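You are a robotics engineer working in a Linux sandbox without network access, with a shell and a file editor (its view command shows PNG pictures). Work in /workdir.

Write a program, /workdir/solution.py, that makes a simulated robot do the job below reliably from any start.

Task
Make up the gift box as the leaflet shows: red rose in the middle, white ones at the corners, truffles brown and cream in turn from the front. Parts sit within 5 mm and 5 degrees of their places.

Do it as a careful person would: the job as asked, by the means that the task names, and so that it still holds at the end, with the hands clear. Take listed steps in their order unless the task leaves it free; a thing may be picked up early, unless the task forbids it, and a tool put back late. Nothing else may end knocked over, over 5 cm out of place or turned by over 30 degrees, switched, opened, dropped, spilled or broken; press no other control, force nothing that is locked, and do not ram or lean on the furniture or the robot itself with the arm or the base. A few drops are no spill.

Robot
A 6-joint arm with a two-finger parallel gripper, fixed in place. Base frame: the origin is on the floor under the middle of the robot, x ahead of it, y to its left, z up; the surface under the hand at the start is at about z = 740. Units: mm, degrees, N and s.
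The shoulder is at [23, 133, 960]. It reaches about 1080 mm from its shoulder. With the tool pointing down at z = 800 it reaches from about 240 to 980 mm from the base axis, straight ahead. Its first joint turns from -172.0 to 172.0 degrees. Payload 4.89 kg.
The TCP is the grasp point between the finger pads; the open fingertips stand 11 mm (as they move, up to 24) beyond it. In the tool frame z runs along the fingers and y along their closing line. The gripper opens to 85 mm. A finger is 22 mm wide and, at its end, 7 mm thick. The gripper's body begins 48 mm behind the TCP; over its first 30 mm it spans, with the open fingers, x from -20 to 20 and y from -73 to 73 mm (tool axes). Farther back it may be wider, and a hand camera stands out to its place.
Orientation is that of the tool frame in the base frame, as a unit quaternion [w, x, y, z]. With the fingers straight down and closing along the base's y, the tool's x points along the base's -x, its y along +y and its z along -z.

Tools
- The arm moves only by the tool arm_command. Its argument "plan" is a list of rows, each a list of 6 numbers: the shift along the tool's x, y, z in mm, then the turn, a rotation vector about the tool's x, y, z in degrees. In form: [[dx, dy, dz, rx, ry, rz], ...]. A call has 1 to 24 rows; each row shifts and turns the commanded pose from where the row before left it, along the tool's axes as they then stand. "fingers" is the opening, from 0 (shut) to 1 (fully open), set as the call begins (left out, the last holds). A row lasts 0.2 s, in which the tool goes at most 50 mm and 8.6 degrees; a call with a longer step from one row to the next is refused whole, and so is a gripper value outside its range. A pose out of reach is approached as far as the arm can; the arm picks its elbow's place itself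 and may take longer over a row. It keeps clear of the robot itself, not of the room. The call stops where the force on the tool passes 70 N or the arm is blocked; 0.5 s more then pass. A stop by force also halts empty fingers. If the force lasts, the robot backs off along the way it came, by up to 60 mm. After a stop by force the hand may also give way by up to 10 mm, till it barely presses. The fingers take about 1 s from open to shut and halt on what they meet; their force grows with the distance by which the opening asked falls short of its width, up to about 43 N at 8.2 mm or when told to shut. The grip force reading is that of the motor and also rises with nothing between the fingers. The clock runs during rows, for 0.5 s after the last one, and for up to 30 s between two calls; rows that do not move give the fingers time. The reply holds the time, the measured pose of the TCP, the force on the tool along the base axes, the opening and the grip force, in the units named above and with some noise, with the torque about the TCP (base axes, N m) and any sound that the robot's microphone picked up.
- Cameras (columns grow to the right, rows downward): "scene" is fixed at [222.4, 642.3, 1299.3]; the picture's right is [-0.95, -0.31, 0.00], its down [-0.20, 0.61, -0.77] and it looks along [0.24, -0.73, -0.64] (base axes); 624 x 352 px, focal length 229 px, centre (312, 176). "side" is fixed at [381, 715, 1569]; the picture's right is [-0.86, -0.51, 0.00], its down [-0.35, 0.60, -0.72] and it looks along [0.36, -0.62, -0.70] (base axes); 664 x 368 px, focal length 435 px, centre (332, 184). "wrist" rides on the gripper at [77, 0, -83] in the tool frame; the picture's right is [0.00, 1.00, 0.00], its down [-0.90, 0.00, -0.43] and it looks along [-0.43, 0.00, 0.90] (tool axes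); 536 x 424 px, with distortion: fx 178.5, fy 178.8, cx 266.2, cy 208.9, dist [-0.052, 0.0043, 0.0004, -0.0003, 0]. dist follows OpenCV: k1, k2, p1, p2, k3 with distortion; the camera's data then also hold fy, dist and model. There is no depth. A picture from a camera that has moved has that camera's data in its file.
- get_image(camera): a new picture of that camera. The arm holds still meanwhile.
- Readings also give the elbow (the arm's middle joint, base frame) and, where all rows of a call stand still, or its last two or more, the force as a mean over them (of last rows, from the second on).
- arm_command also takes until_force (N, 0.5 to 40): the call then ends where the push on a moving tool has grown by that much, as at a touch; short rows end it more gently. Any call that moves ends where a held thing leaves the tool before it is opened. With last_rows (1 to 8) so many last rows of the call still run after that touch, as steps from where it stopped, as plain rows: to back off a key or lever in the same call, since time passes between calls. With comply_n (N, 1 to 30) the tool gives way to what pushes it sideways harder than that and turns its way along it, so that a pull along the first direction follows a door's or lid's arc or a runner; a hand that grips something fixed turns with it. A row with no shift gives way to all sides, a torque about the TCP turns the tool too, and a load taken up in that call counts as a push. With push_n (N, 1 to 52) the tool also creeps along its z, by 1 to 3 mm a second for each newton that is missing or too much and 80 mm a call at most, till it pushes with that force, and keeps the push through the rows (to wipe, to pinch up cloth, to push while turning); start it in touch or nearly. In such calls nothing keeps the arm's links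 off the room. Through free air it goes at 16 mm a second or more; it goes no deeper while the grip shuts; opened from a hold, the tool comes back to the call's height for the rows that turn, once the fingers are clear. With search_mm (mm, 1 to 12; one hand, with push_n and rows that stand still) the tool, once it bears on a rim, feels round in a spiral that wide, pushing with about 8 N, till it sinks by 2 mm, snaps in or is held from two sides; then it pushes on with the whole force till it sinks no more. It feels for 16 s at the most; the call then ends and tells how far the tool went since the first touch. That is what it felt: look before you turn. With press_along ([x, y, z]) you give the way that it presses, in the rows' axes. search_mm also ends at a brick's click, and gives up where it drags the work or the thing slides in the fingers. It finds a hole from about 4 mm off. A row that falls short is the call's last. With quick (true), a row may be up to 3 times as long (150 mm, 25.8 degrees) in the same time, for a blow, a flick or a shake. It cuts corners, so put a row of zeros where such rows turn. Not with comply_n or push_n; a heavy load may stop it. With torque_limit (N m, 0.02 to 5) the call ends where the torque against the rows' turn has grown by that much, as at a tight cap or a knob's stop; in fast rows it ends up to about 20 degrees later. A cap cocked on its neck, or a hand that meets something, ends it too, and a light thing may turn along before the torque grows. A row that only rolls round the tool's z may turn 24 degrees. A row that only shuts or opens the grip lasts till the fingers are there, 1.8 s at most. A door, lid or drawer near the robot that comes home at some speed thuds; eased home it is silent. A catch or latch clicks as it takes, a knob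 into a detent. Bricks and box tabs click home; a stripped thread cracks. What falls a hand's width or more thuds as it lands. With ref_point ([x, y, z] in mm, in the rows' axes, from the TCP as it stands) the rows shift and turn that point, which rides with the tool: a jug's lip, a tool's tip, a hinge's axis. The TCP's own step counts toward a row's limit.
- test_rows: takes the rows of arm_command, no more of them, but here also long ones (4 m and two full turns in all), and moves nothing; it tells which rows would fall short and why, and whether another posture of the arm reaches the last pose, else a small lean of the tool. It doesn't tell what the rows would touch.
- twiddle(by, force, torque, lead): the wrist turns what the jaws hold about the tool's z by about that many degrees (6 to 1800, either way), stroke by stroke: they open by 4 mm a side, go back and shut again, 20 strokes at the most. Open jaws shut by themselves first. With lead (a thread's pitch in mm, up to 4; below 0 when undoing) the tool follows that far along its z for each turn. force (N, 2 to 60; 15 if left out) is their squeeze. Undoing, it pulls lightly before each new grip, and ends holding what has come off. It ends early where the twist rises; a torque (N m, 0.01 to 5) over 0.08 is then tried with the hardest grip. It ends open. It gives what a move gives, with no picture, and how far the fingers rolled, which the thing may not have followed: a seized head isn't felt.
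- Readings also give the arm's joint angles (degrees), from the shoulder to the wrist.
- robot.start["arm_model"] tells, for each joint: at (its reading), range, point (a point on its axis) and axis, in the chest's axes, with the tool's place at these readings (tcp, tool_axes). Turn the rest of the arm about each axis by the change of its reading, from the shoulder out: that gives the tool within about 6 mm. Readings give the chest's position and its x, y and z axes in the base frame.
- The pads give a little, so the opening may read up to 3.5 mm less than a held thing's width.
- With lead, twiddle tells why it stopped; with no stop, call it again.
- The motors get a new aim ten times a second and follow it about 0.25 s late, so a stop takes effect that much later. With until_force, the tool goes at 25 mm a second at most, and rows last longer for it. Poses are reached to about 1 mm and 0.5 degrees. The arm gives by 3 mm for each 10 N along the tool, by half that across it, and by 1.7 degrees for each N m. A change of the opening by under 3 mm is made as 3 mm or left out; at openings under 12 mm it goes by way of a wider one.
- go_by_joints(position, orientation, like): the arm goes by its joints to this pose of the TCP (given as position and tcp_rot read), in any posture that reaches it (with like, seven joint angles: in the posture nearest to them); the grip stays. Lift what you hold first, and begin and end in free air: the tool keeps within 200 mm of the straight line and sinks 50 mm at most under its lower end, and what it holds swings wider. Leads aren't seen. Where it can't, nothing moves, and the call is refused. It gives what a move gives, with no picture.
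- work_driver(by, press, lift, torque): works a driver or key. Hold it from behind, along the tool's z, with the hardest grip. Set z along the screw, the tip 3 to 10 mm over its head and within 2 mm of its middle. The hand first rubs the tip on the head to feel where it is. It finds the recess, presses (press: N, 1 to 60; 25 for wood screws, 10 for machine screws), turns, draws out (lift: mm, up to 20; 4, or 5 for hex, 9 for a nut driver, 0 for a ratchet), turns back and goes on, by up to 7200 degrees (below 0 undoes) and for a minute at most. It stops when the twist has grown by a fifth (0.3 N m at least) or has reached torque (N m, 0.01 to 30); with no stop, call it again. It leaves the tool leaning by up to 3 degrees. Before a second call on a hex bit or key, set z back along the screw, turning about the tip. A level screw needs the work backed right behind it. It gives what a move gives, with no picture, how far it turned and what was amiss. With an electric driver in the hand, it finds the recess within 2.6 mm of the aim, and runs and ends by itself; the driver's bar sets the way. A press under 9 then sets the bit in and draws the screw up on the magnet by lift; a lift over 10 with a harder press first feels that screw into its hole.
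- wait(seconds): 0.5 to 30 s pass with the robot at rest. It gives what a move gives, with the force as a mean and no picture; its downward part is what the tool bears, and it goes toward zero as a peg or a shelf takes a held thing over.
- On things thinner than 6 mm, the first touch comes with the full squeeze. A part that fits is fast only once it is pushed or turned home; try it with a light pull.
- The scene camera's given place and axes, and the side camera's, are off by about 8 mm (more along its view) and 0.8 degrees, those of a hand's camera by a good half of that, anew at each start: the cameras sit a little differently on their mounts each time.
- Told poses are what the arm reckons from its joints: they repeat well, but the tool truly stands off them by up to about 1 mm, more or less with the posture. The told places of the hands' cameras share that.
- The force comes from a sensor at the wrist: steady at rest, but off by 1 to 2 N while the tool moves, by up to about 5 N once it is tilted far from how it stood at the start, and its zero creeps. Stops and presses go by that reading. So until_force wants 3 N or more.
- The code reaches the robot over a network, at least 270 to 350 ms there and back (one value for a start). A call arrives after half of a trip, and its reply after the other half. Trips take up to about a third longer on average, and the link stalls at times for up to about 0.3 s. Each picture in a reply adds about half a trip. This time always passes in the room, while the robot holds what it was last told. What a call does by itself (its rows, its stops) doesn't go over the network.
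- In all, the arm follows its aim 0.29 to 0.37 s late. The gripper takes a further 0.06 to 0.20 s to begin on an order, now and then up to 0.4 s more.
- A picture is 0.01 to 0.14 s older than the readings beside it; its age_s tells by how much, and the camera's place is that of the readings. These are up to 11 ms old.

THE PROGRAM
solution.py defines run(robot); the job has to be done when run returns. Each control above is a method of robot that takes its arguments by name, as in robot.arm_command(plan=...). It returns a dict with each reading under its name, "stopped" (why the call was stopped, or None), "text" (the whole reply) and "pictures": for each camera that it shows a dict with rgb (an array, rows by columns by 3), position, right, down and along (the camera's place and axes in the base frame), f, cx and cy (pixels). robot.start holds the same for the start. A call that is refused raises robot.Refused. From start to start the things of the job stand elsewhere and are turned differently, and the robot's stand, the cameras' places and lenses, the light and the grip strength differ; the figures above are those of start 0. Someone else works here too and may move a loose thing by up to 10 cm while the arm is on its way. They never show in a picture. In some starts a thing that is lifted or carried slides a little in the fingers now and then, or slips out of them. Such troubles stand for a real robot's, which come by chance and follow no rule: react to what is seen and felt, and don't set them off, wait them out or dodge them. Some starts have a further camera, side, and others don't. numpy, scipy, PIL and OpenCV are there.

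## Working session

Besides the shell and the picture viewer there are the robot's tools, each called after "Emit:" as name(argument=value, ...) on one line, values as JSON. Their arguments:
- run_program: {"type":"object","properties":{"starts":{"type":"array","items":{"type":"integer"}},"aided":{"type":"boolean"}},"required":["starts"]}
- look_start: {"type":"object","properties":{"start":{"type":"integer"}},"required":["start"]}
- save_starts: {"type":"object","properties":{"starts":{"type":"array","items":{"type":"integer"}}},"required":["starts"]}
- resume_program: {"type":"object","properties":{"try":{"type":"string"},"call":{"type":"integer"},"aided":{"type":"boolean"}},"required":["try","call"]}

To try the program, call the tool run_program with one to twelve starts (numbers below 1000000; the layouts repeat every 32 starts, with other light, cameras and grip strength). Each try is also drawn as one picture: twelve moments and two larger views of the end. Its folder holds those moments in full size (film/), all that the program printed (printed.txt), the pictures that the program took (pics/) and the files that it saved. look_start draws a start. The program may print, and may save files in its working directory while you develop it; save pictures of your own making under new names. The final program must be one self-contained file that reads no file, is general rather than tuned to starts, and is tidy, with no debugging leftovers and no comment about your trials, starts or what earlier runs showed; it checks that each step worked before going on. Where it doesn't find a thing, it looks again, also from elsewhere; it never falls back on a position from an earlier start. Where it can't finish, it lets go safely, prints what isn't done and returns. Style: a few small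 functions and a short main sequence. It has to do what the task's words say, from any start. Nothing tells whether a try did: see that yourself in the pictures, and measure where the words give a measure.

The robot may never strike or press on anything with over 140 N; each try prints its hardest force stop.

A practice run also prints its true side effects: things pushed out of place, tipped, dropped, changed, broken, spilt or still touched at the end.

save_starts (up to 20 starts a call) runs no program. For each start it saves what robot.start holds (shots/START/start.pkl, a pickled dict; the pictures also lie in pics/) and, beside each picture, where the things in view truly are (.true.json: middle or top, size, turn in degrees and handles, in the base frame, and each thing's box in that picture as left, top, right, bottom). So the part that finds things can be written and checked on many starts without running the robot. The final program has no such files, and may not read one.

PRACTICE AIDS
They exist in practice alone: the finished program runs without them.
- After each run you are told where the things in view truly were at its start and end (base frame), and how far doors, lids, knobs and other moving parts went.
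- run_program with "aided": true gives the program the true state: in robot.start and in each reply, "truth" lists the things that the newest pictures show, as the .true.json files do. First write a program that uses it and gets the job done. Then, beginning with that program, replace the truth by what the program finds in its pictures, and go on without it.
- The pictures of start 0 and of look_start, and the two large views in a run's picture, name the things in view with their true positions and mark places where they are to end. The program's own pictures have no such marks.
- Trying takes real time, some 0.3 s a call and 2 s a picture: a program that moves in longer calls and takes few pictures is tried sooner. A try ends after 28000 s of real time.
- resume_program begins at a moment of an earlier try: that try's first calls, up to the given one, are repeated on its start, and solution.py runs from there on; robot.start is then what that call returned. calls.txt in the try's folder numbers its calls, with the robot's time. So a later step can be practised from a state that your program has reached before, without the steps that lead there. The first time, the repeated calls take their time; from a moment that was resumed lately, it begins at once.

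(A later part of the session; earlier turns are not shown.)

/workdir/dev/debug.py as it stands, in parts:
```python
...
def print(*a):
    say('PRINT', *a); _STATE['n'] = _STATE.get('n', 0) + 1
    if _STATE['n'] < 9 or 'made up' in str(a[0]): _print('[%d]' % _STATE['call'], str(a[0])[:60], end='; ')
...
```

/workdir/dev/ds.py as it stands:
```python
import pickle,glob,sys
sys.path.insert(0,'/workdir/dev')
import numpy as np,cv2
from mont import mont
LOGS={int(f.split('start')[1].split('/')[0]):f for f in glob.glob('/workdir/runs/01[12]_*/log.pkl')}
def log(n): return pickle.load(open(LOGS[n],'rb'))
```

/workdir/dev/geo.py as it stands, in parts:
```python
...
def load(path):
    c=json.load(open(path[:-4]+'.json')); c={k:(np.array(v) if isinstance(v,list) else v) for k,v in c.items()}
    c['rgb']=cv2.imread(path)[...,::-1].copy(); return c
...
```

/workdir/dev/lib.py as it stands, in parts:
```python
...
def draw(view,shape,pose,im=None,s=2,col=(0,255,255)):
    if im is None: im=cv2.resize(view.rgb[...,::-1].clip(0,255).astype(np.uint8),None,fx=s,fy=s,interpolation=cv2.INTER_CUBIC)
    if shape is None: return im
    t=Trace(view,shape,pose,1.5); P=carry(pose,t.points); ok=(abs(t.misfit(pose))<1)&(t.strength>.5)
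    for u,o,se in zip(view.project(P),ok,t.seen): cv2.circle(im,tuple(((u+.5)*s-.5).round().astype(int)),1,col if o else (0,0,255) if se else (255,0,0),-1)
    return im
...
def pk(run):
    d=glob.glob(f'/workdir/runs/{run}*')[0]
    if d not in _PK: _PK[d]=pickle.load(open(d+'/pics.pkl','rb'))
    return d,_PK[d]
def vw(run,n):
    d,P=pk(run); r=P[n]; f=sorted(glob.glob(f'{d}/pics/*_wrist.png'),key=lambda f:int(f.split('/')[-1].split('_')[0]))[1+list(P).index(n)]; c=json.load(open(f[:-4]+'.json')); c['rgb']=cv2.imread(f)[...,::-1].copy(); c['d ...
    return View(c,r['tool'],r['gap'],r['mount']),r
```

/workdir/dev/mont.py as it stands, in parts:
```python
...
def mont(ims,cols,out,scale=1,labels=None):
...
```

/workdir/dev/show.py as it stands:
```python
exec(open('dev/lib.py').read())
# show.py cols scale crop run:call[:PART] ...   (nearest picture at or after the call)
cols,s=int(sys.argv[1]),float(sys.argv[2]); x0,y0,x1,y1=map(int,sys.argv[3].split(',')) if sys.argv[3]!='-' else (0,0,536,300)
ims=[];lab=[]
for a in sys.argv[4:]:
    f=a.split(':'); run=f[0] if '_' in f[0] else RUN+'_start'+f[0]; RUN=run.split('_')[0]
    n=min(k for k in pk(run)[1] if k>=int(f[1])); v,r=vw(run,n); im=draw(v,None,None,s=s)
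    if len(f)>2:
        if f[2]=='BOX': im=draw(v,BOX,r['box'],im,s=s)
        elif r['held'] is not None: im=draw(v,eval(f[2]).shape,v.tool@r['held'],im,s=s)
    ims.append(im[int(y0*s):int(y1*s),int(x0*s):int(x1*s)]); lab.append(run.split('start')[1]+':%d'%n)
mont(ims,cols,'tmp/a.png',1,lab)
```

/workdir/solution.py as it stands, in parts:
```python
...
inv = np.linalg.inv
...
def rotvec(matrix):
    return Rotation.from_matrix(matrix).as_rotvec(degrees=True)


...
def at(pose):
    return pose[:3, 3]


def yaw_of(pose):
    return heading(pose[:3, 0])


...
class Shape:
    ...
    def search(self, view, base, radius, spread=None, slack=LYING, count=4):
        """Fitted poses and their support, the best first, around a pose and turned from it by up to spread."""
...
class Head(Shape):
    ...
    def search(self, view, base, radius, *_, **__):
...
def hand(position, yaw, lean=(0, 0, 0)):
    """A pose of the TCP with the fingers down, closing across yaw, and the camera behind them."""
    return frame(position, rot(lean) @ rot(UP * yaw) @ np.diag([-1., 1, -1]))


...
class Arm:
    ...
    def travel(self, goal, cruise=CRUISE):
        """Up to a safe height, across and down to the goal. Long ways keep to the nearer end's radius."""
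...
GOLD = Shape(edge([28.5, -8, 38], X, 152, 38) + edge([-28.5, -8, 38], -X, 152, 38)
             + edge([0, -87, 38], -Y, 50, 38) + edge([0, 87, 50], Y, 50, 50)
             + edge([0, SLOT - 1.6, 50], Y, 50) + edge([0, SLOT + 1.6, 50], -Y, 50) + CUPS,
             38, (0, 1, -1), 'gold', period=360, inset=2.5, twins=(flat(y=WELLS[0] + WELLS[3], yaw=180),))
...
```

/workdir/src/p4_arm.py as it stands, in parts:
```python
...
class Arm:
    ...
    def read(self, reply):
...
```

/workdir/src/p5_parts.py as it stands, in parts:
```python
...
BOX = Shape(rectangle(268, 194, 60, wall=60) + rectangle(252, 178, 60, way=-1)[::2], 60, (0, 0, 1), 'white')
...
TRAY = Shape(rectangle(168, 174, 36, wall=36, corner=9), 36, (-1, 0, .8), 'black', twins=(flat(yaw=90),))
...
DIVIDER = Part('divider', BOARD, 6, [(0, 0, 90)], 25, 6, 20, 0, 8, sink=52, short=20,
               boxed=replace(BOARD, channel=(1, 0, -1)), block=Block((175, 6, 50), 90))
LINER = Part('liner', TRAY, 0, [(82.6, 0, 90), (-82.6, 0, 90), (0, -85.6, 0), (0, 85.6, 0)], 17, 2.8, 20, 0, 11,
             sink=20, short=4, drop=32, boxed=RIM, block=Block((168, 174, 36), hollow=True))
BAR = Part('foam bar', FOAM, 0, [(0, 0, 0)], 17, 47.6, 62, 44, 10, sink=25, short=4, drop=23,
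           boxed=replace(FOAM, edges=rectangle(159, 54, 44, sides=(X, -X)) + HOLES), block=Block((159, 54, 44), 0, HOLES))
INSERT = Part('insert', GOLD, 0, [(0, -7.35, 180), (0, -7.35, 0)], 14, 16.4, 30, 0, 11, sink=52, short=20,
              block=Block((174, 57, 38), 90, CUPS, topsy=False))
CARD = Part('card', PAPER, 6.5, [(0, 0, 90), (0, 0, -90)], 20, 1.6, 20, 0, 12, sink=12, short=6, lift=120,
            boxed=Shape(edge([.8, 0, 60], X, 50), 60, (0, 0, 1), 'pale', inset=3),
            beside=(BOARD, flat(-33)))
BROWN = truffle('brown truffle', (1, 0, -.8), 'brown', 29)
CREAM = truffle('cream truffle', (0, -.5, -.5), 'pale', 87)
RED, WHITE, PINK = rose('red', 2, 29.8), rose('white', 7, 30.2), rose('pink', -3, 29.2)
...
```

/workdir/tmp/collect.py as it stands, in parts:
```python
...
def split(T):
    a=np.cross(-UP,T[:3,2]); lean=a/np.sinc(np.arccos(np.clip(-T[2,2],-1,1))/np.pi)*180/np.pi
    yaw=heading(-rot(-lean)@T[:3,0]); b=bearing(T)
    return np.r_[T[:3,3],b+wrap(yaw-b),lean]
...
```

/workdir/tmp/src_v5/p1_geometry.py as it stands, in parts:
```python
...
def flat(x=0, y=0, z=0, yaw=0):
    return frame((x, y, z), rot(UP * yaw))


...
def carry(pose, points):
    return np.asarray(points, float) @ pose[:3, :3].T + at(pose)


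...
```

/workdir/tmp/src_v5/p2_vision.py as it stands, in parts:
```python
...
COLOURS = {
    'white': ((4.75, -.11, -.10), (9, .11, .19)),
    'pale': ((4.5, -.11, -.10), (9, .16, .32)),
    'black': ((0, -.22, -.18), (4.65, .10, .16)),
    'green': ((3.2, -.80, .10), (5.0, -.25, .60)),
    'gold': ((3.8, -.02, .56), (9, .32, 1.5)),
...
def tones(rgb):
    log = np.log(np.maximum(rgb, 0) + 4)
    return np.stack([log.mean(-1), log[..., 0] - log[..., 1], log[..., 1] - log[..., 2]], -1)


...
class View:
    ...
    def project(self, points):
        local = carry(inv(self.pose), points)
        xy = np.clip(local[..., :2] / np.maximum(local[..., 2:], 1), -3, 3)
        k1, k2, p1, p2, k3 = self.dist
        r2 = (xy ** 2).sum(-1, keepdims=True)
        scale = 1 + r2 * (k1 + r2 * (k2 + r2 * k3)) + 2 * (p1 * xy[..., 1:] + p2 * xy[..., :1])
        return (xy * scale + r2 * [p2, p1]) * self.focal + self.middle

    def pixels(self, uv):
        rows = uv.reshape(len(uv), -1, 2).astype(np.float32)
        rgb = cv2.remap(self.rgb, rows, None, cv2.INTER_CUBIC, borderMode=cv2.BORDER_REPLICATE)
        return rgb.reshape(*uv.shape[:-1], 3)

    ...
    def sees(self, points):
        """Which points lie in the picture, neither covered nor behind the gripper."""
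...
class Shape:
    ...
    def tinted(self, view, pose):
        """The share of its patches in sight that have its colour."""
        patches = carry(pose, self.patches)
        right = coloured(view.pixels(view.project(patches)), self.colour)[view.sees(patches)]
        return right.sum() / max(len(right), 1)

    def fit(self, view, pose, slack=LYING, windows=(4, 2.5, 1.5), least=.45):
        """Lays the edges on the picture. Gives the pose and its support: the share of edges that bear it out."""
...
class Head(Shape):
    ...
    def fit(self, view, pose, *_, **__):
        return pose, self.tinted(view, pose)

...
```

```bash
cd /workdir && awk -F'[][ ]' '$2>=44 && $2<=185' runs/043_start169/log.txt | cut -c1-210 | head -70
```

```text
[44 126s] INSPECT divider
[46 128s]     fit white by (0.0 0.3 0.0 y-0.0) 0.90
[46 128s]     fit wood by (0.3 -1.4 -0.7 y-0.1 t0.7) 1.00
[46 128s]     fit wood by (1.0 -1.2 0.0 y-0.1) 1.00
[46 128s]   see_built v divider [4. 4. 0. 0. 0. 4.] -> True (57.0 -1.2 8.0 y-0.1)
[46 128s] INSTALL liner
[56 161s]   survey [liner foam bar foam bar] 740 9 -> None wood(516.2 -643.3 746.0 y0.1)0.67 brown(588.2 183.1 743.5 y95.6)1.00 brown(593.8 125.4 743.5 y95.6)1.00 pale(582.6 240.9 743.5 y95.6)1.00 pale(599.4 67
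[58 169s]     search black [[(670.4 -352.7 740.0 y88.2) 0.61] [(672.8 -355.8 740.0 y178.3) 0.46] [(669.9 -366.1 740.0 y88.3) 0.44]]
[60 172s]     search black [[(670.4 -352.2 740.0 y-92.0) 0.57] [(670.3 -352.3 740.0 y88.0) 0.57] [(671.8 -355.5 740.0 y178.3) 0.43]]
[70 204s]   survey [liner foam bar foam bar] 860 -9 -> None wood(516.2 -643.3 746.0 y0.1)0.67 brown(588.2 183.1 743.5 y95.6)1.00 brown(593.8 125.4 743.5 y95.6)1.00 pale(582.6 240.9 743.5 y95.6)1.00 pale(599.4 6
[70 204s] PRINT liner: no liner stands upright
[72 212s]    grip 0.0 -> 0.0 f29.4 F[-0.2, -0.4, -0.7]
[74 216s]     fit white by (0.2 0.0 0.0 y-0.0) 0.91
[84 237s]   hunt liner [ 673.  -349.5  740. ] -> (669.8 -357.8 758.0 y177.7) [([670.0, -354.0, 758.0], 0)]
[86 265s]     search black [[(671.1 -352.9 740.0 y88.4) 0.51] [(668.4 -355.9 740.0 y178.4) 0.43] [(669.8 -385.1 740.0 y-91.9) 0.32]]
[88 268s]     search black [[(670.6 -352.3 740.0 y-91.7) 0.46] [(668.8 -355.4 740.0 y178.3) 0.37] [(715.5 -353.4 740.0 y88.5) 0.26]]
[88 268s]   stands_ready liner (669.8 -357.8 758.0 y177.7) -> False 
[88 268s] LIFT liner (669.8 -357.8 758.0 y177.7)
[89 270s]    grip 27.0 -> 26.7 f0.1 F[-0.2, 0.0, 0.0]
[92 280s]    grip 0.0 -> 2.7 f32.3 F[0.1, -0.1, 0.5]
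[93 282s] SET_DOWN liner
[95 291s]    STOP stopped in row 24: the force on the tool changed by as much   [672.9, -275.8, 775.7] [0.0, -0.2, 1.4] [-0.01, 0.07, 0.01] 2.7
[96 292s]    grip 12.7 -> 12.7 f0.0 F[0.2, 0.0, 0.5]
[99 297s]    grip 0.0 -> 0.0 f29.6 F[0.3, -0.4, 0.4]
[101 300s]     fit white by (0.0 -0.2 0.0 y0.0) 0.93
[111 318s]   hunt liner [ 669.9 -358.2  757.6] -> (668.2 -361.7 758.0 y-2.9) [([669.0, -358.0, 758.0], 0)]
[113 342s]     search black [[(669.0 -356.5 740.0 y87.7) 0.71] [(666.8 -359.5 740.0 y-2.2) 0.44] [(667.5 -394.7 740.0 y87.9) 0.39]]
[113 342s]   plan_grip liner black(669.0 -356.5 740.0 y87.7)1.00 -> [(583.5 -353.0 783.3 y87.7) (669.0 -356.5 740.0 y-92.3)] 
[113 342s]   stands_ready liner (668.2 -361.7 758.0 y-2.9) -> True 
[115 344s]     search black [[(668.9 -356.6 740.0 y87.6) 0.63] [(668.3 -370.4 740.0 y-92.4) 0.53] [(666.5 -359.6 740.0 y177.7) 0.47]]
[117 347s]     search black [[(669.0 -356.3 740.0 y-92.5) 0.47] [(667.5 -359.5 740.0 y177.7) 0.36] [(651.4 -355.6 740.0 y87.5) 0.27]]
[127 380s]   survey [liner foam bar foam bar] 740 9 -> None wood(516.2 -643.3 746.0 y0.1)0.67 brown(588.2 183.1 743.5 y95.6)1.00 brown(593.8 125.4 743.5 y95.6)1.00 pale(582.6 240.9 743.5 y95.6)1.00 pale(599.4 6
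[129 387s]     search black [[(668.7 -356.7 740.0 y87.6) 0.64] [(671.2 -359.9 740.0 y177.6) 0.47] [(670.8 -318.9 740.0 y-92.9) 0.26]]
[131 390s]     search black [[(668.9 -355.9 740.0 y87.5) 0.64] [(670.3 -359.1 740.0 y177.7) 0.43] [(665.0 -358.9 740.0 y177.8) 0.35]]
[141 424s]   survey [liner foam bar foam bar] 860 -9 -> None wood(516.2 -643.3 746.0 y0.1)0.67 brown(588.2 183.1 743.5 y95.6)1.00 brown(593.8 125.4 743.5 y95.6)1.00 pale(582.6 240.9 743.5 y95.6)1.00 pale(599.4 
[141 424s] PRINT liner: no liner stands upright
[143 431s]    grip 0.0 -> 0.0 f29.9 F[-0.1, -0.4, -0.1]
[145 436s]     fit white by (-0.3 0.2 0.0 y-0.0) 0.90
[155 457s]   hunt liner [ 670.9 -353.6  740. ] -> (668.1 -362.1 758.0 y-3.2) [([669.0, -358.0, 758.0], 0)]
[157 484s]     search black [[(669.2 -356.6 740.0 y87.6) 0.69] [(666.9 -359.6 740.0 y177.8) 0.46] [(671.0 -314.2 740.0 y87.5) 0.34]]
[157 484s]   plan_grip liner black(669.2 -356.6 740.0 y87.6)1.00 -> [(583.7 -353.1 783.3 y87.6) (669.2 -356.6 740.0 y-92.4)] 
[157 484s]   stands_ready liner (668.1 -362.1 758.0 y-3.2) -> True 
[159 486s]     search black [[(669.5 -356.7 740.0 y87.7) 0.64] [(668.8 -370.5 740.0 y-92.3) 0.52] [(666.3 -373.4 740.0 y177.7) 0.48]]
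[161 488s]     search black [[(668.9 -356.2 740.0 y87.6) 0.47] [(667.1 -359.3 740.0 y177.7) 0.38] [(649.4 -355.4 740.0 y87.6) 0.30]]
[171 525s]   survey [liner foam bar foam bar] 740 9 -> None wood(516.2 -643.3 746.0 y0.1)0.67 brown(588.2 183.1 743.5 y95.6)1.00 brown(593.8 125.4 743.5 y95.6)1.00 pale(582.6 240.9 743.5 y95.6)1.00 pale(599.4 6
[173 532s]     search black [[(668.7 -356.4 740.0 y87.5) 0.59] [(671.2 -359.7 740.0 y177.6) 0.41] [(671.1 -317.1 740.0 y86.9) 0.25]]
[175 535s]     search black [[(668.9 -356.0 740.0 y87.6) 0.62] [(670.2 -359.2 740.0 y177.8) 0.42] [(670.4 -313.5 740.0 y-91.3) 0.28]]
[185 570s]   survey [liner foam bar foam bar] 860 -9 -> None wood(516.2 -643.3 746.0 y0.1)0.67 brown(588.2 183.1 743.5 y95.6)1.00 brown(593.8 125.4 743.5 y95.6)1.00 pale(582.6 240.9 743.5 y95.6)1.00 pale(599.4 
```

```bash
cd /workdir && cat > tmp/t.py <<'E'
exec(open('dev/lib.py').read())
ims=[]
for n in (58,60,115,117):
    v,r=vw('043_start169',n); t=[t for t in r['truth'] if 'liner' in t['name']][0]
    p,s=TRAY.fit(v,flat(*t['centre'][:2],740,t['yaw'])); print(n,s,TRAY.tinted(v,p),tones(v.pixels(v.project(carry(p,TRAY.patches)))).mean(0))
    ims.append(draw(v,TRAY,p,s=2)[40:600,200:872])
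mont(ims,2,'tmp/a.png',1)
E
python3 tmp/t.py
```

```text
58 0.5455508258554072 0.5365853658536586 [3.9  0.01 0.15]
60 0.5554657866450028 0.45348837209302323 [3.97 0.05 0.18]
115 0.6540697674418605 0.5813953488372093 [3.87 0.01 0.15]
117 0.4595665961945032 0.32558139534883723 [3.8  0.05 0.19]
```

View /workdir/tmp/a.png

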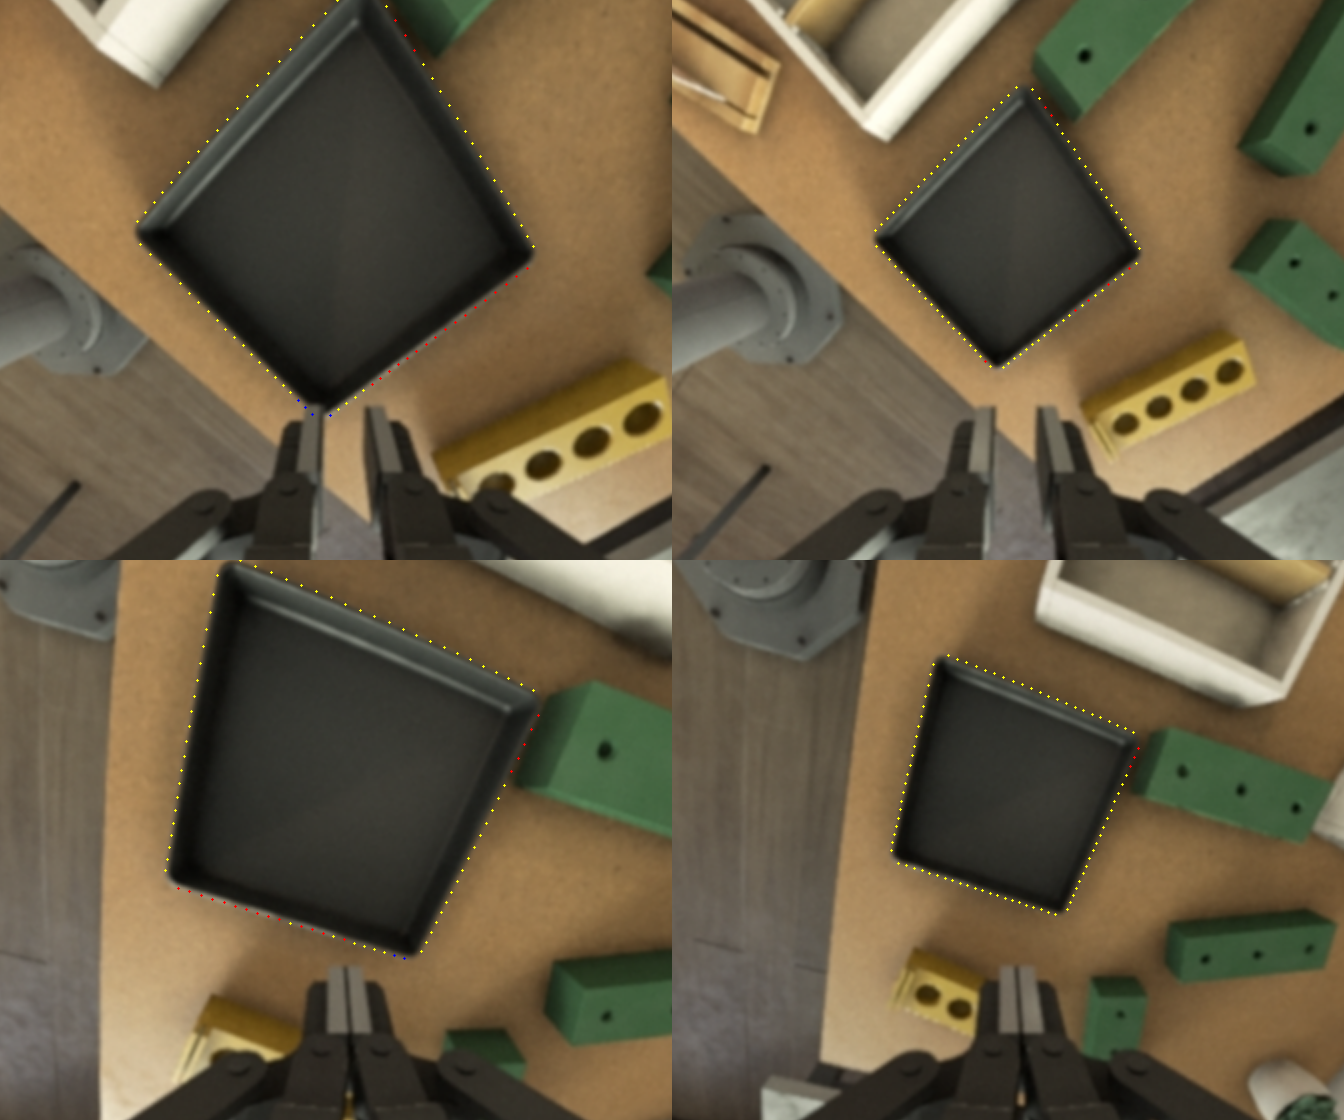

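```bash
cd /workdir && cat > tmp/t.py <<'E'
exec(open('dev/lib.py').read())
seen=set(); R=[]
for d in sorted(glob.glob('runs/0[1-4]*_*'))[::-1]:
    st=int(d.split('start')[1])
    if st in seen: continue
    try: P=pk(d[5:])[1]
    except Exception: continue
    ks=sorted(P)
    if len(ks)<12 or 'built' not in P[ks[0]] or P[ks[0]]['box'] is not None: continue
    try:
        T=[]
        box=P[ks[8]]['box']
        for n in ks[1:7]:
            v,r=vw(d[5:],n); v.pose=v.told@P[ks[8]]['mount']; pt=carry(box,BOX.patches); rgb=v.pixels(v.project(pt))[v.sees(pt)]; T.append(np.r_[np.median(tones(rgb),0),np.median(rgb.max(1))])
    except Exception as e: print(d,e); continue
    seen.add(st); T=np.array(T); R.append((st,*np.median(T,0),*T.std(0)[:3]))
R=np.array(sorted(R,key=lambda r:r[3])); np.set_printoptions(precision=3); print(len(R)); print(R[:6]); print(R[-8:]); print(R.mean(0),R.std(0),R.min(0),R.max(0),sep='\n')
E
python3 tmp/t.py; ls shots | wc -l
```

```text
61
[[123.      5.395  -0.054  -0.007 221.359   0.033   0.001   0.002]
 [ 98.      5.438   0.011  -0.003 227.825   0.033   0.002   0.002]
 [ 67.      5.462  -0.023  -0.003 233.759   0.026   0.002   0.002]
 [152.      5.445  -0.017   0.001 230.062   0.155   0.011   0.024]
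 [ 59.      5.446  -0.007   0.001 228.651   0.03    0.001   0.001]
 [ 33.      5.505  -0.024   0.003 244.745   0.051   0.01    0.002]]
[[ 63.      5.351   0.044   0.071 218.309   0.06    0.002   0.002]
 [ 57.      5.444   0.019   0.073 236.265   0.046   0.006   0.005]
 [ 68.      5.414   0.049   0.09  235.311   0.059   0.001   0.002]
 [ 58.        nan     nan     nan     nan     nan     nan     nan]
 [ 51.      5.39    0.046   0.077 227.995   0.029   0.002   0.001]
 [ 55.      5.388   0.039   0.11  229.911   0.032   0.002   0.003]
 [ 49.        nan     nan     nan     nan     nan     nan     nan]
 [ 38.      5.454   0.067   0.101 248.683   0.023   0.006   0.001]]
[91.262    nan    nan    nan    nan    nan    nan    nan]
[47.293    nan    nan    nan    nan    nan    nan    nan]
[32. nan nan nan nan nan nan nan]
[189.  nan  nan  nan  nan  nan  nan  nan]
32
numpy/_core/fromnumeric.py:3860: RuntimeWarning: Mean of empty slice.
  return _methods._mean(a, axis=axis, dtype=dtype,
numpy/_core/_methods.py:136: RuntimeWarning: invalid value encountered in divide
  ret = um.true_divide(
numpy/_core/_methods.py:144: RuntimeWarning: invalid value encountered in divide
  ret = ret.dtype.type(ret / rcount)
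```

```bash
cd /workdir && cat > tmp/t.py <<'E'
exec(open('dev/lib.py').read())
import re,warnings; warnings.simplefilter('ignore')
NAME={p.name:p for p in (DIVIDER,LINER,BAR,INSERT,CARD,BROWN,CREAM,RED,WHITE,PINK)}
seen=set(); OUT={}
for d in sorted(glob.glob('runs/0[1-4]*_*'),key=lambda d:-len(glob.glob(d+'/pics/*png'))):
    st=int(d.split('start')[1])
    if st in seen: continue
    try: P=pk(d[5:])[1]; L=open(d+'/log.txt').read()
    except Exception: continue
    ks=sorted(P)
    if len(ks)<12 or 'built' not in P[ks[0]] or P[ks[0]]['box'] is not None: continue
    T=[]; box=P[ks[10]]['box']
    for n in ks[1:7]:
        v,r=vw(d[5:],n); v.pose=v.told@P[ks[10]]['mount']; pt=carry(box,BOX.patches); rgb=v.pixels(v.project(pt))[v.sees(pt)]; T.append(np.median(tones(rgb),0))
    W=np.nanmedian(T,0); seen.add(st); OUT[st]=dict(W=W,parts=[])
    for m in re.finditer(r'\[(\d+) \d+s\]   plan_grip ([a-z ]+) [a-z]+\(([-\d.]+) ([-\d.]+) ([-\d.]+) y([-\d.]+)',L):
        n=int(m[1])
        if n not in P: continue
        v,r=vw(d[5:],n); S=NAME[m[2]].shape; pt=carry(flat(*map(float,m.groups()[2:])),S.patches)
        OUT[st]['parts'].append((m[2],v.pixels(v.project(pt))[v.sees(pt)]))
pickle.dump(OUT,open('tmp/tones.pkl','wb'))
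E
python3 tmp/t.py; cat > tmp/t2.py <<'E'
exec(open('dev/lib.py').read())
O=pickle.load(open('tmp/tones.pkl','rb')); O={k:v for k,v in O.items() if np.isfinite(v['W']).all()}
W=np.array([o['W'] for o in O.values()]); print(len(W),'box',W.mean(0),W.std(0),W.min(0),W.max(0)); print(O[169]['W'])
for name,col in [('divider','wood'),('liner','black'),('foam bar','green'),('insert','gold'),('brown truffle','brown'),('cream truffle','pale'),('red rose','red'),('white rose','white'),('pink rose','pink')]:
    A=np.array([np.r_[np.median(tones(rgb),0),o['W']] for o in O.values() for n,rgb in o['parts'] if n==name and len(rgb)])
    B=A[:,:3]-(A[:,3:]-W.mean(0))
    print('%-13s n%3d'%(name,len(A)),'sd',A[:,:3].std(0),'->',B.std(0),'slope',np.array([np.polyfit(A[:,3+i],A[:,i],1)[0] for i in range(3)]),'range',B.min(0),B.max(0),COLOURS[col])
E
python3 tmp/t2.py
```

```text
61 box [5.4  0.   0.04] [0.06 0.03 0.03] [ 5.27 -0.05 -0.01] [5.52 0.07 0.12]
[5.39 0.03 0.12]
divider       n102 sd [0.08 0.03 0.04] -> [0.05 0.01 0.02] slope [1.13 1.01 1.35] range [4.92 0.12 0.25] [5.21 0.17 0.41] ((4.5, 0.0, 0.17), (9, 0.27, 0.62))
liner         n124 sd [0.16 0.04 0.05] -> [0.13 0.02 0.02] slope [1.85 1.71 1.64] range [ 3.52 -0.08 -0.02] [4.1  0.02 0.1 ] ((0, -0.22, -0.18), (4.65, 0.1, 0.16))
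foam bar      n263 sd [0.11 0.04 0.04] -> [0.08 0.02 0.02] slope [1.18 1.28 1.41] range [ 4.2  -0.42  0.26] [ 4.72 -0.35  0.34] ((3.2, -0.8, 0.1), (5.0, -0.25, 0.6))
insert        n 76 sd [0.09 0.03 0.05] -> [0.06 0.01 0.03] slope [1.29 1.07 1.68] range [4.86 0.09 0.65] [5.17 0.16 0.77] ((3.8, -0.02, 0.56), (9, 0.32, 1.5))
brown truffle n 63 sd [0.09 0.05 0.06] -> [0.06 0.03 0.05] slope [1.01 1.39 1.9 ] range [4.02 0.24 0.16] [4.3  0.41 0.42] ((2.8, 0.1, 0.0), (4.85, 0.8, 0.55))
cream truffle n 58 sd [0.07 0.03 0.03] -> [0.05 0.01 0.01] slope [0.79 0.97 1.09] range [5.23 0.   0.12] [5.48 0.04 0.18] ((4.5, -0.11, -0.1), (9, 0.16, 0.32))
red rose      n 36 sd [0.1  0.07 0.04] -> [0.07 0.06 0.03] slope [1.14 1.98 1.03] range [ 3.93  1.51 -0.44] [ 4.24  1.74 -0.31] ((3.0, 0.95, -0.8), (9, 3.0, 0.5))
white rose    n143 sd [0.13 0.03 0.03] -> [0.14 0.01 0.02] slope [-0.08  0.88  0.68] range [4.7  0.   0.03] [5.52 0.07 0.17] ((4.75, -0.11, -0.1), (9, 0.11, 0.19))
pink rose     n106 sd [0.1  0.05 0.04] -> [0.08 0.05 0.02] slope [0.84 0.93 1.23] range [ 4.78  0.34 -0.28] [ 5.24  0.63 -0.14] ((4.2, 0.2, -0.6), (9, 0.95, 0.02))
```

```bash
cd /workdir && awk -F'[][ ]' '$2>=722 && $2<=790' runs/043_start169/log.txt | cut -c1-250 | grep -v "fit " | head -24; python3 dev/show.py 3 1 0,0,536,424 043_start184:23 184:25 184:222 184:224 184:232 184:234
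```

```text
[723 1698s]   see_stem -> None [-3.5  2.5 87.3]
[725 1702s]   see_built v foam bar -> True (-38.0 -0.5 12.0 y-0.2)
[728 1714s]    STOP stopped in row 21: the force on the tool changed by as much   [747.8, -105.5, 838.4] [0.3, -1.1, 1.1] [0.09, -0.03, 0.02] 32.4
[728 1714s]   enter (747.8 -104.0 836.4 y130.5 t2.8) 47 -> 2.21 
[729 1716s]    grip 40.4 -> 40.5 f0.0 F[0.0, -1.1, 0.5]
[730 1717s] INSPECT pink rose
[732 1720s]   see_built v pink rose [4. 4. 0. 0. 0. 4.] -> True (18.0 -0.7 11.0 y44.8)
[732 1720s] INSTALL pink rose
[742 1740s]   survey [pink rose] 740 9 -> None wood(516.2 -643.3 746.0 y0.1)0.67 white(590.9 154.5 740.0 y-84.6)0.96
[752 1764s]   survey [pink rose] 860 -9 -> None wood(516.2 -643.3 746.0 y0.1)0.67 white(590.7 154.5 740.0 y-84.6)0.92
[752 1764s] PRINT pink rose: no pink rose is in sight
[763 1789s]   survey [pink rose] 740 9 -> None wood(516.2 -643.3 746.0 y0.1)0.67 white(590.8 154.5 740.0 y-84.5)0.96
[773 1812s]   survey [pink rose] 860 -9 -> None wood(516.2 -643.3 746.0 y0.1)0.67 white(590.8 154.4 740.0 y-84.5)0.92 white(595.6 101.3 740.0 y-84.6)0.53
[773 1812s] PRINT pink rose: no pink rose is in sight
[784 1838s]   survey [pink rose] 740 9 -> None wood(516.2 -643.3 746.0 y0.1)0.67 pink(827.5 302.9 745.0 y146.5)0.58 white(590.8 154.5 740.0 y-84.6)0.96
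[786 1845s]     search pink [[(832.6 301.6 745.0 y-37.7) 1.00]]
[786 1845s]   plan_grip pink rose pink(832.6 301.6 745.0 y-37.7)1.00 -> [(832.6 301.6 832.3 y139.3) (832.6 301.6 745.0 y-37.7)] 
[787 1847s]    grip 52.0 -> 52.4 f0.0 F[0.6, -0.5, 0.1]
```

View /workdir/tmp/a.png

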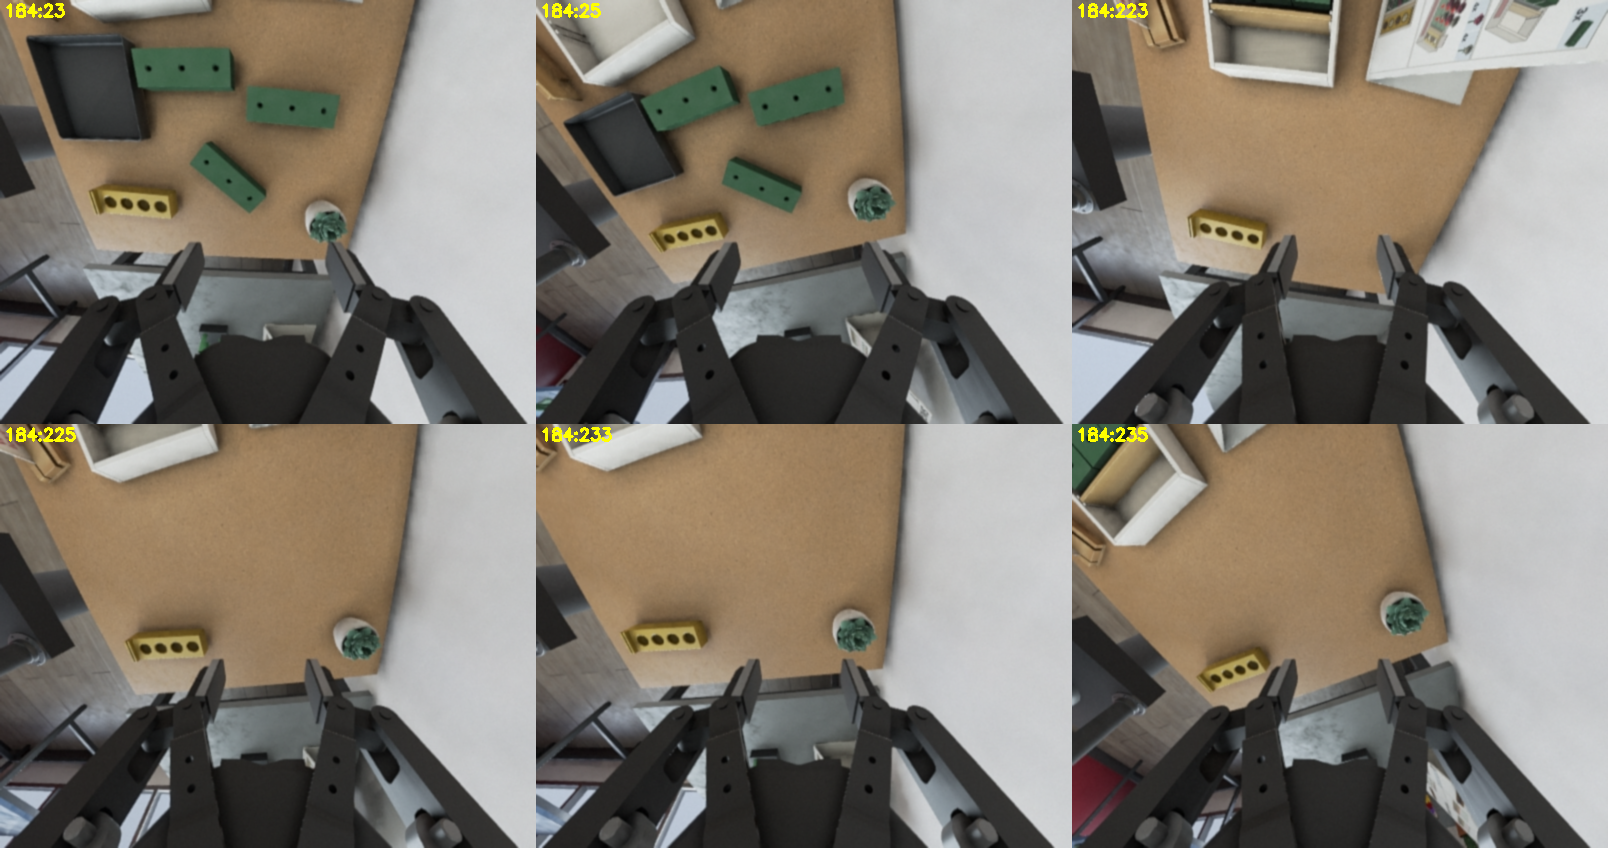

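```bash
cd /workdir && cat > tmp/t.py <<'E'
exec(open('dev/lib.py').read())
for n in (23,25,223,225,233,235):
    v,r=vw('043_start184',n); T=flat(-131,-504,740,-3)
    print(n,at(v.pose),[(at(p)[:2].round(),round(yaw_of(p)),round(s,2)) for p,s in GOLD.search(v,flat(-150,-700,740),380,count=6)[:2]],[round(GOLD.fit(v,T@flat(yaw=y))[1],2) for y in (-90,0,90,180)])
E
python3 tmp/t.py
cat src/p[0-9]_*.py > solution.py; cat >> solution.py <<'E'

def run(robot):
    arm = Arm(robot)
    arm.travel(hand([100, -520, 1000], -90))
    for yaw in (-180, -90, 0):
        for p in ([-131, -504, 790], [-60, -504, 790]):
            d = inv(arm.pose) @ hand(p, yaw)
            print(yaw, p, robot.test_rows(plan=[np.r_[at(d), rotvec(d[:3, :3])].tolist()])['text'][:420].replace('\n', ' '))
E
```

```text
23 [  44.05 -800.83 1134.23] [(array([-131., -520.]), 177, np.float64(0.19)), (array([-131., -520.]), 177, np.float64(0.17))] [np.float64(0.01), np.float64(0.09), np.float64(0.01), np.float64(0.17)]
25 [  29.58 -844.25 1134.32] [(array([-131., -520.]), 177, np.float64(0.24)), (array([-132., -520.]), 177, np.float64(0.23))] [np.float64(0.02), np.float64(0.19), np.float64(0.02), np.float64(0.27)]
223 [ 157.22 -725.07 1133.82] [(array([-132., -521.]), 177, np.float64(0.1)), (array([ -66., -528.]), 178, np.float64(0.07))] [np.float64(0.01), np.float64(0.05), np.float64(0.02), np.float64(0.08)]
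225 [  53.6  -765.68 1134.02] [(array([-131., -520.]), 177, np.float64(0.2)), (array([-131., -520.]), 177, np.float64(0.2))] [np.float64(0.06), np.float64(0.08), np.float64(0.02), np.float64(0.13)]
233 [  24.74 -849.54 1134.42] [(array([-131., -520.]), 177, np.float64(0.23)), (array([-131., -520.]), 177, np.float64(0.23))] [np.float64(0.05), np.float64(0.14), np.float64(0.02), np.float64(0.18)]
235 [  17.49 -872.25 1134.72] [] [np.float64(0.0), np.float64(0.0), np.float64(0.0), np.float64(0.0)]
```

Emit:
resume_program(try="043_start184", call=1)

```text
start 184: the program ran to its end; ended at 7 s after 7 calls; force stops 0; side effects: none; picture: runs/044_start184/film.png
truly, at the start (base frame, mm): wooden gift box middle [342.0, -592.0, 770.0], turned -175.0 degrees; plywood divider middle [285.0, -401.0, 771.0], turned -71.0 degrees; plastic liner middle [89.0, -474.0, 758.0], turned 180.0 degrees; foam bar middle [124.0, -657.0, 762.0], turned -89.0 degrees; foam bar middle [72.0, -844.0, 762.0], turned 88.0 degrees; foam bar middle [-66.0, -729.0, 762.0], turned -131.0 degrees; short rose middle [696.0, -553.0, 795.0], turned -165.0 degrees; short rose middle [717.0, -626.0, 795.0], turned -125.0 degrees; short rose middle [532.0, -518.0, 795.0], turned -85.0 degrees; short rose middle [551.0, -589.0, 795.0], turned -45.0 degrees; short rose middle [568.0, -666.0, 795.0], turned -5.0 degrees; short rose middle [676.0, -477.0, 795.0], turned 35.0 degrees; short rose middle [642.0, -643.0, 795.0], turned 75.0 degrees; short rose middle [603.0, -498.0, 795.0], turned 115.0 degrees; short rose middle [622.0, -572.0, 795.0], turned 155.0 degrees; truffle insert middle [-131.0, -504.0, 765.0], turned -3.0 degrees
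truly, at the end (base frame, mm): wooden gift box middle [342.0, -592.0, 770.0], turned -175.0 degrees; plywood divider middle [285.0, -401.0, 771.0], turned -71.0 degrees; plastic liner middle [89.0, -474.0, 758.0], turned 180.0 degrees; foam bar middle [124.0, -657.0, 762.0], turned -89.0 degrees; foam bar middle [72.0, -844.0, 762.0], turned 88.0 degrees; foam bar middle [-66.0, -729.0, 762.0], turned -131.0 degrees; short rose middle [696.0, -553.0, 795.0], turned -165.0 degrees; short rose middle [717.0, -626.0, 795.0], turned -125.0 degrees; short rose middle [532.0, -518.0, 795.0], turned -85.0 degrees; short rose middle [551.0, -589.0, 795.0], turned -45.0 degrees; short rose middle [568.0, -666.0, 795.0], turned -5.0 degrees; short rose middle [676.0, -477.0, 795.0], turned 35.0 degrees; short rose middle [642.0, -643.0, 795.0], turned 75.0 degrees; short rose middle [603.0, -498.0, 795.0], turned 115.0 degrees; short rose middle [622.0, -572.0, 795.0], turned 155.0 degrees; truffle insert middle [-131.0, -504.0, 765.0], turned -3.0 degrees
-180 [-131, -504, 790] would fall short: row 1 (row 1: the arm would meet the robot's body; short by 143.0 mm and 42.0 degrees; no clear posture reaches the last pose from here)
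-180 [-60, -504, 790] would fall short: row 1 (row 1: the arm would meet the robot's body; short by 86.0 mm and 30.0 degrees; no clear posture reaches the last pose from here; it does with the tool turned by [30.0, 0.0, 0.0] degrees about the base axes)
-90 [-131, -504, 790] would fall short: row 1 (row 1: the arm would meet the robot's body; short by 143.0 mm and 0.0 degrees; no clear posture reaches the last pose from here)
-90 [-60, -504, 790] would fall short: row 1 (row 1: the arm would meet the robot's body; short by 86.0 mm and 0.0 degrees; no clear posture reaches the last pose from here; it does with the tool turned by [0.0, 30.0, 0.0] degrees about the base axes)
0 [-131, -504, 790] would fall short: row 1 (row 1: the arm would meet the robot's body; short by 144.0 mm and 42.0 degrees; no clear posture reaches the last pose from here)
0 [-60, -504, 790] would fall short: row 1 (row 1: the arm would meet the robot's body; short by 86.0 mm and 30.0 degrees; no clear posture reaches the last pose from here; it does with the tool turned by [0.0, 30.0, 0.0] degrees about the base axes)
```

```bash
cd /workdir && cat > tmp/t.py <<'E'
exec(open('dev/lib.py').read())
ims=[]
for n in (23,25,225):
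    v,r=vw('043_start184',n)
    p,s=GOLD.search(v,flat(-150,-700,740),380,count=6)[0]; pt=carry(p,GOLD.patches)
    print(n,s,GOLD.tinted(v,p),np.percentile(tones(v.pixels(v.project(pt))),[20,50,80],axis=0).T.ravel())
    u=v.project(at(p)+[0,0,30]).astype(int); ims.append(draw(v,GOLD,p,s=5)[(u[1]-35)*5:(u[1]+35)*5,(u[0]-55)*5:(u[0]+55)*5])
mont(ims,3,'tmp/a.png',1)
E
python3 tmp/t.py
```

```text
23 0.18959379443874605 0.2033898305084746 [4.83 4.95 5.04 0.09 0.1  0.14 0.35 0.45 0.56]
25 0.2366860565226324 0.3064516129032258 [4.76 4.92 5.01 0.09 0.11 0.14 0.37 0.49 0.58]
225 0.20468840630154 0.2345679012345679 [4.84 4.9  4.98 0.09 0.1  0.14 0.33 0.43 0.51]
```

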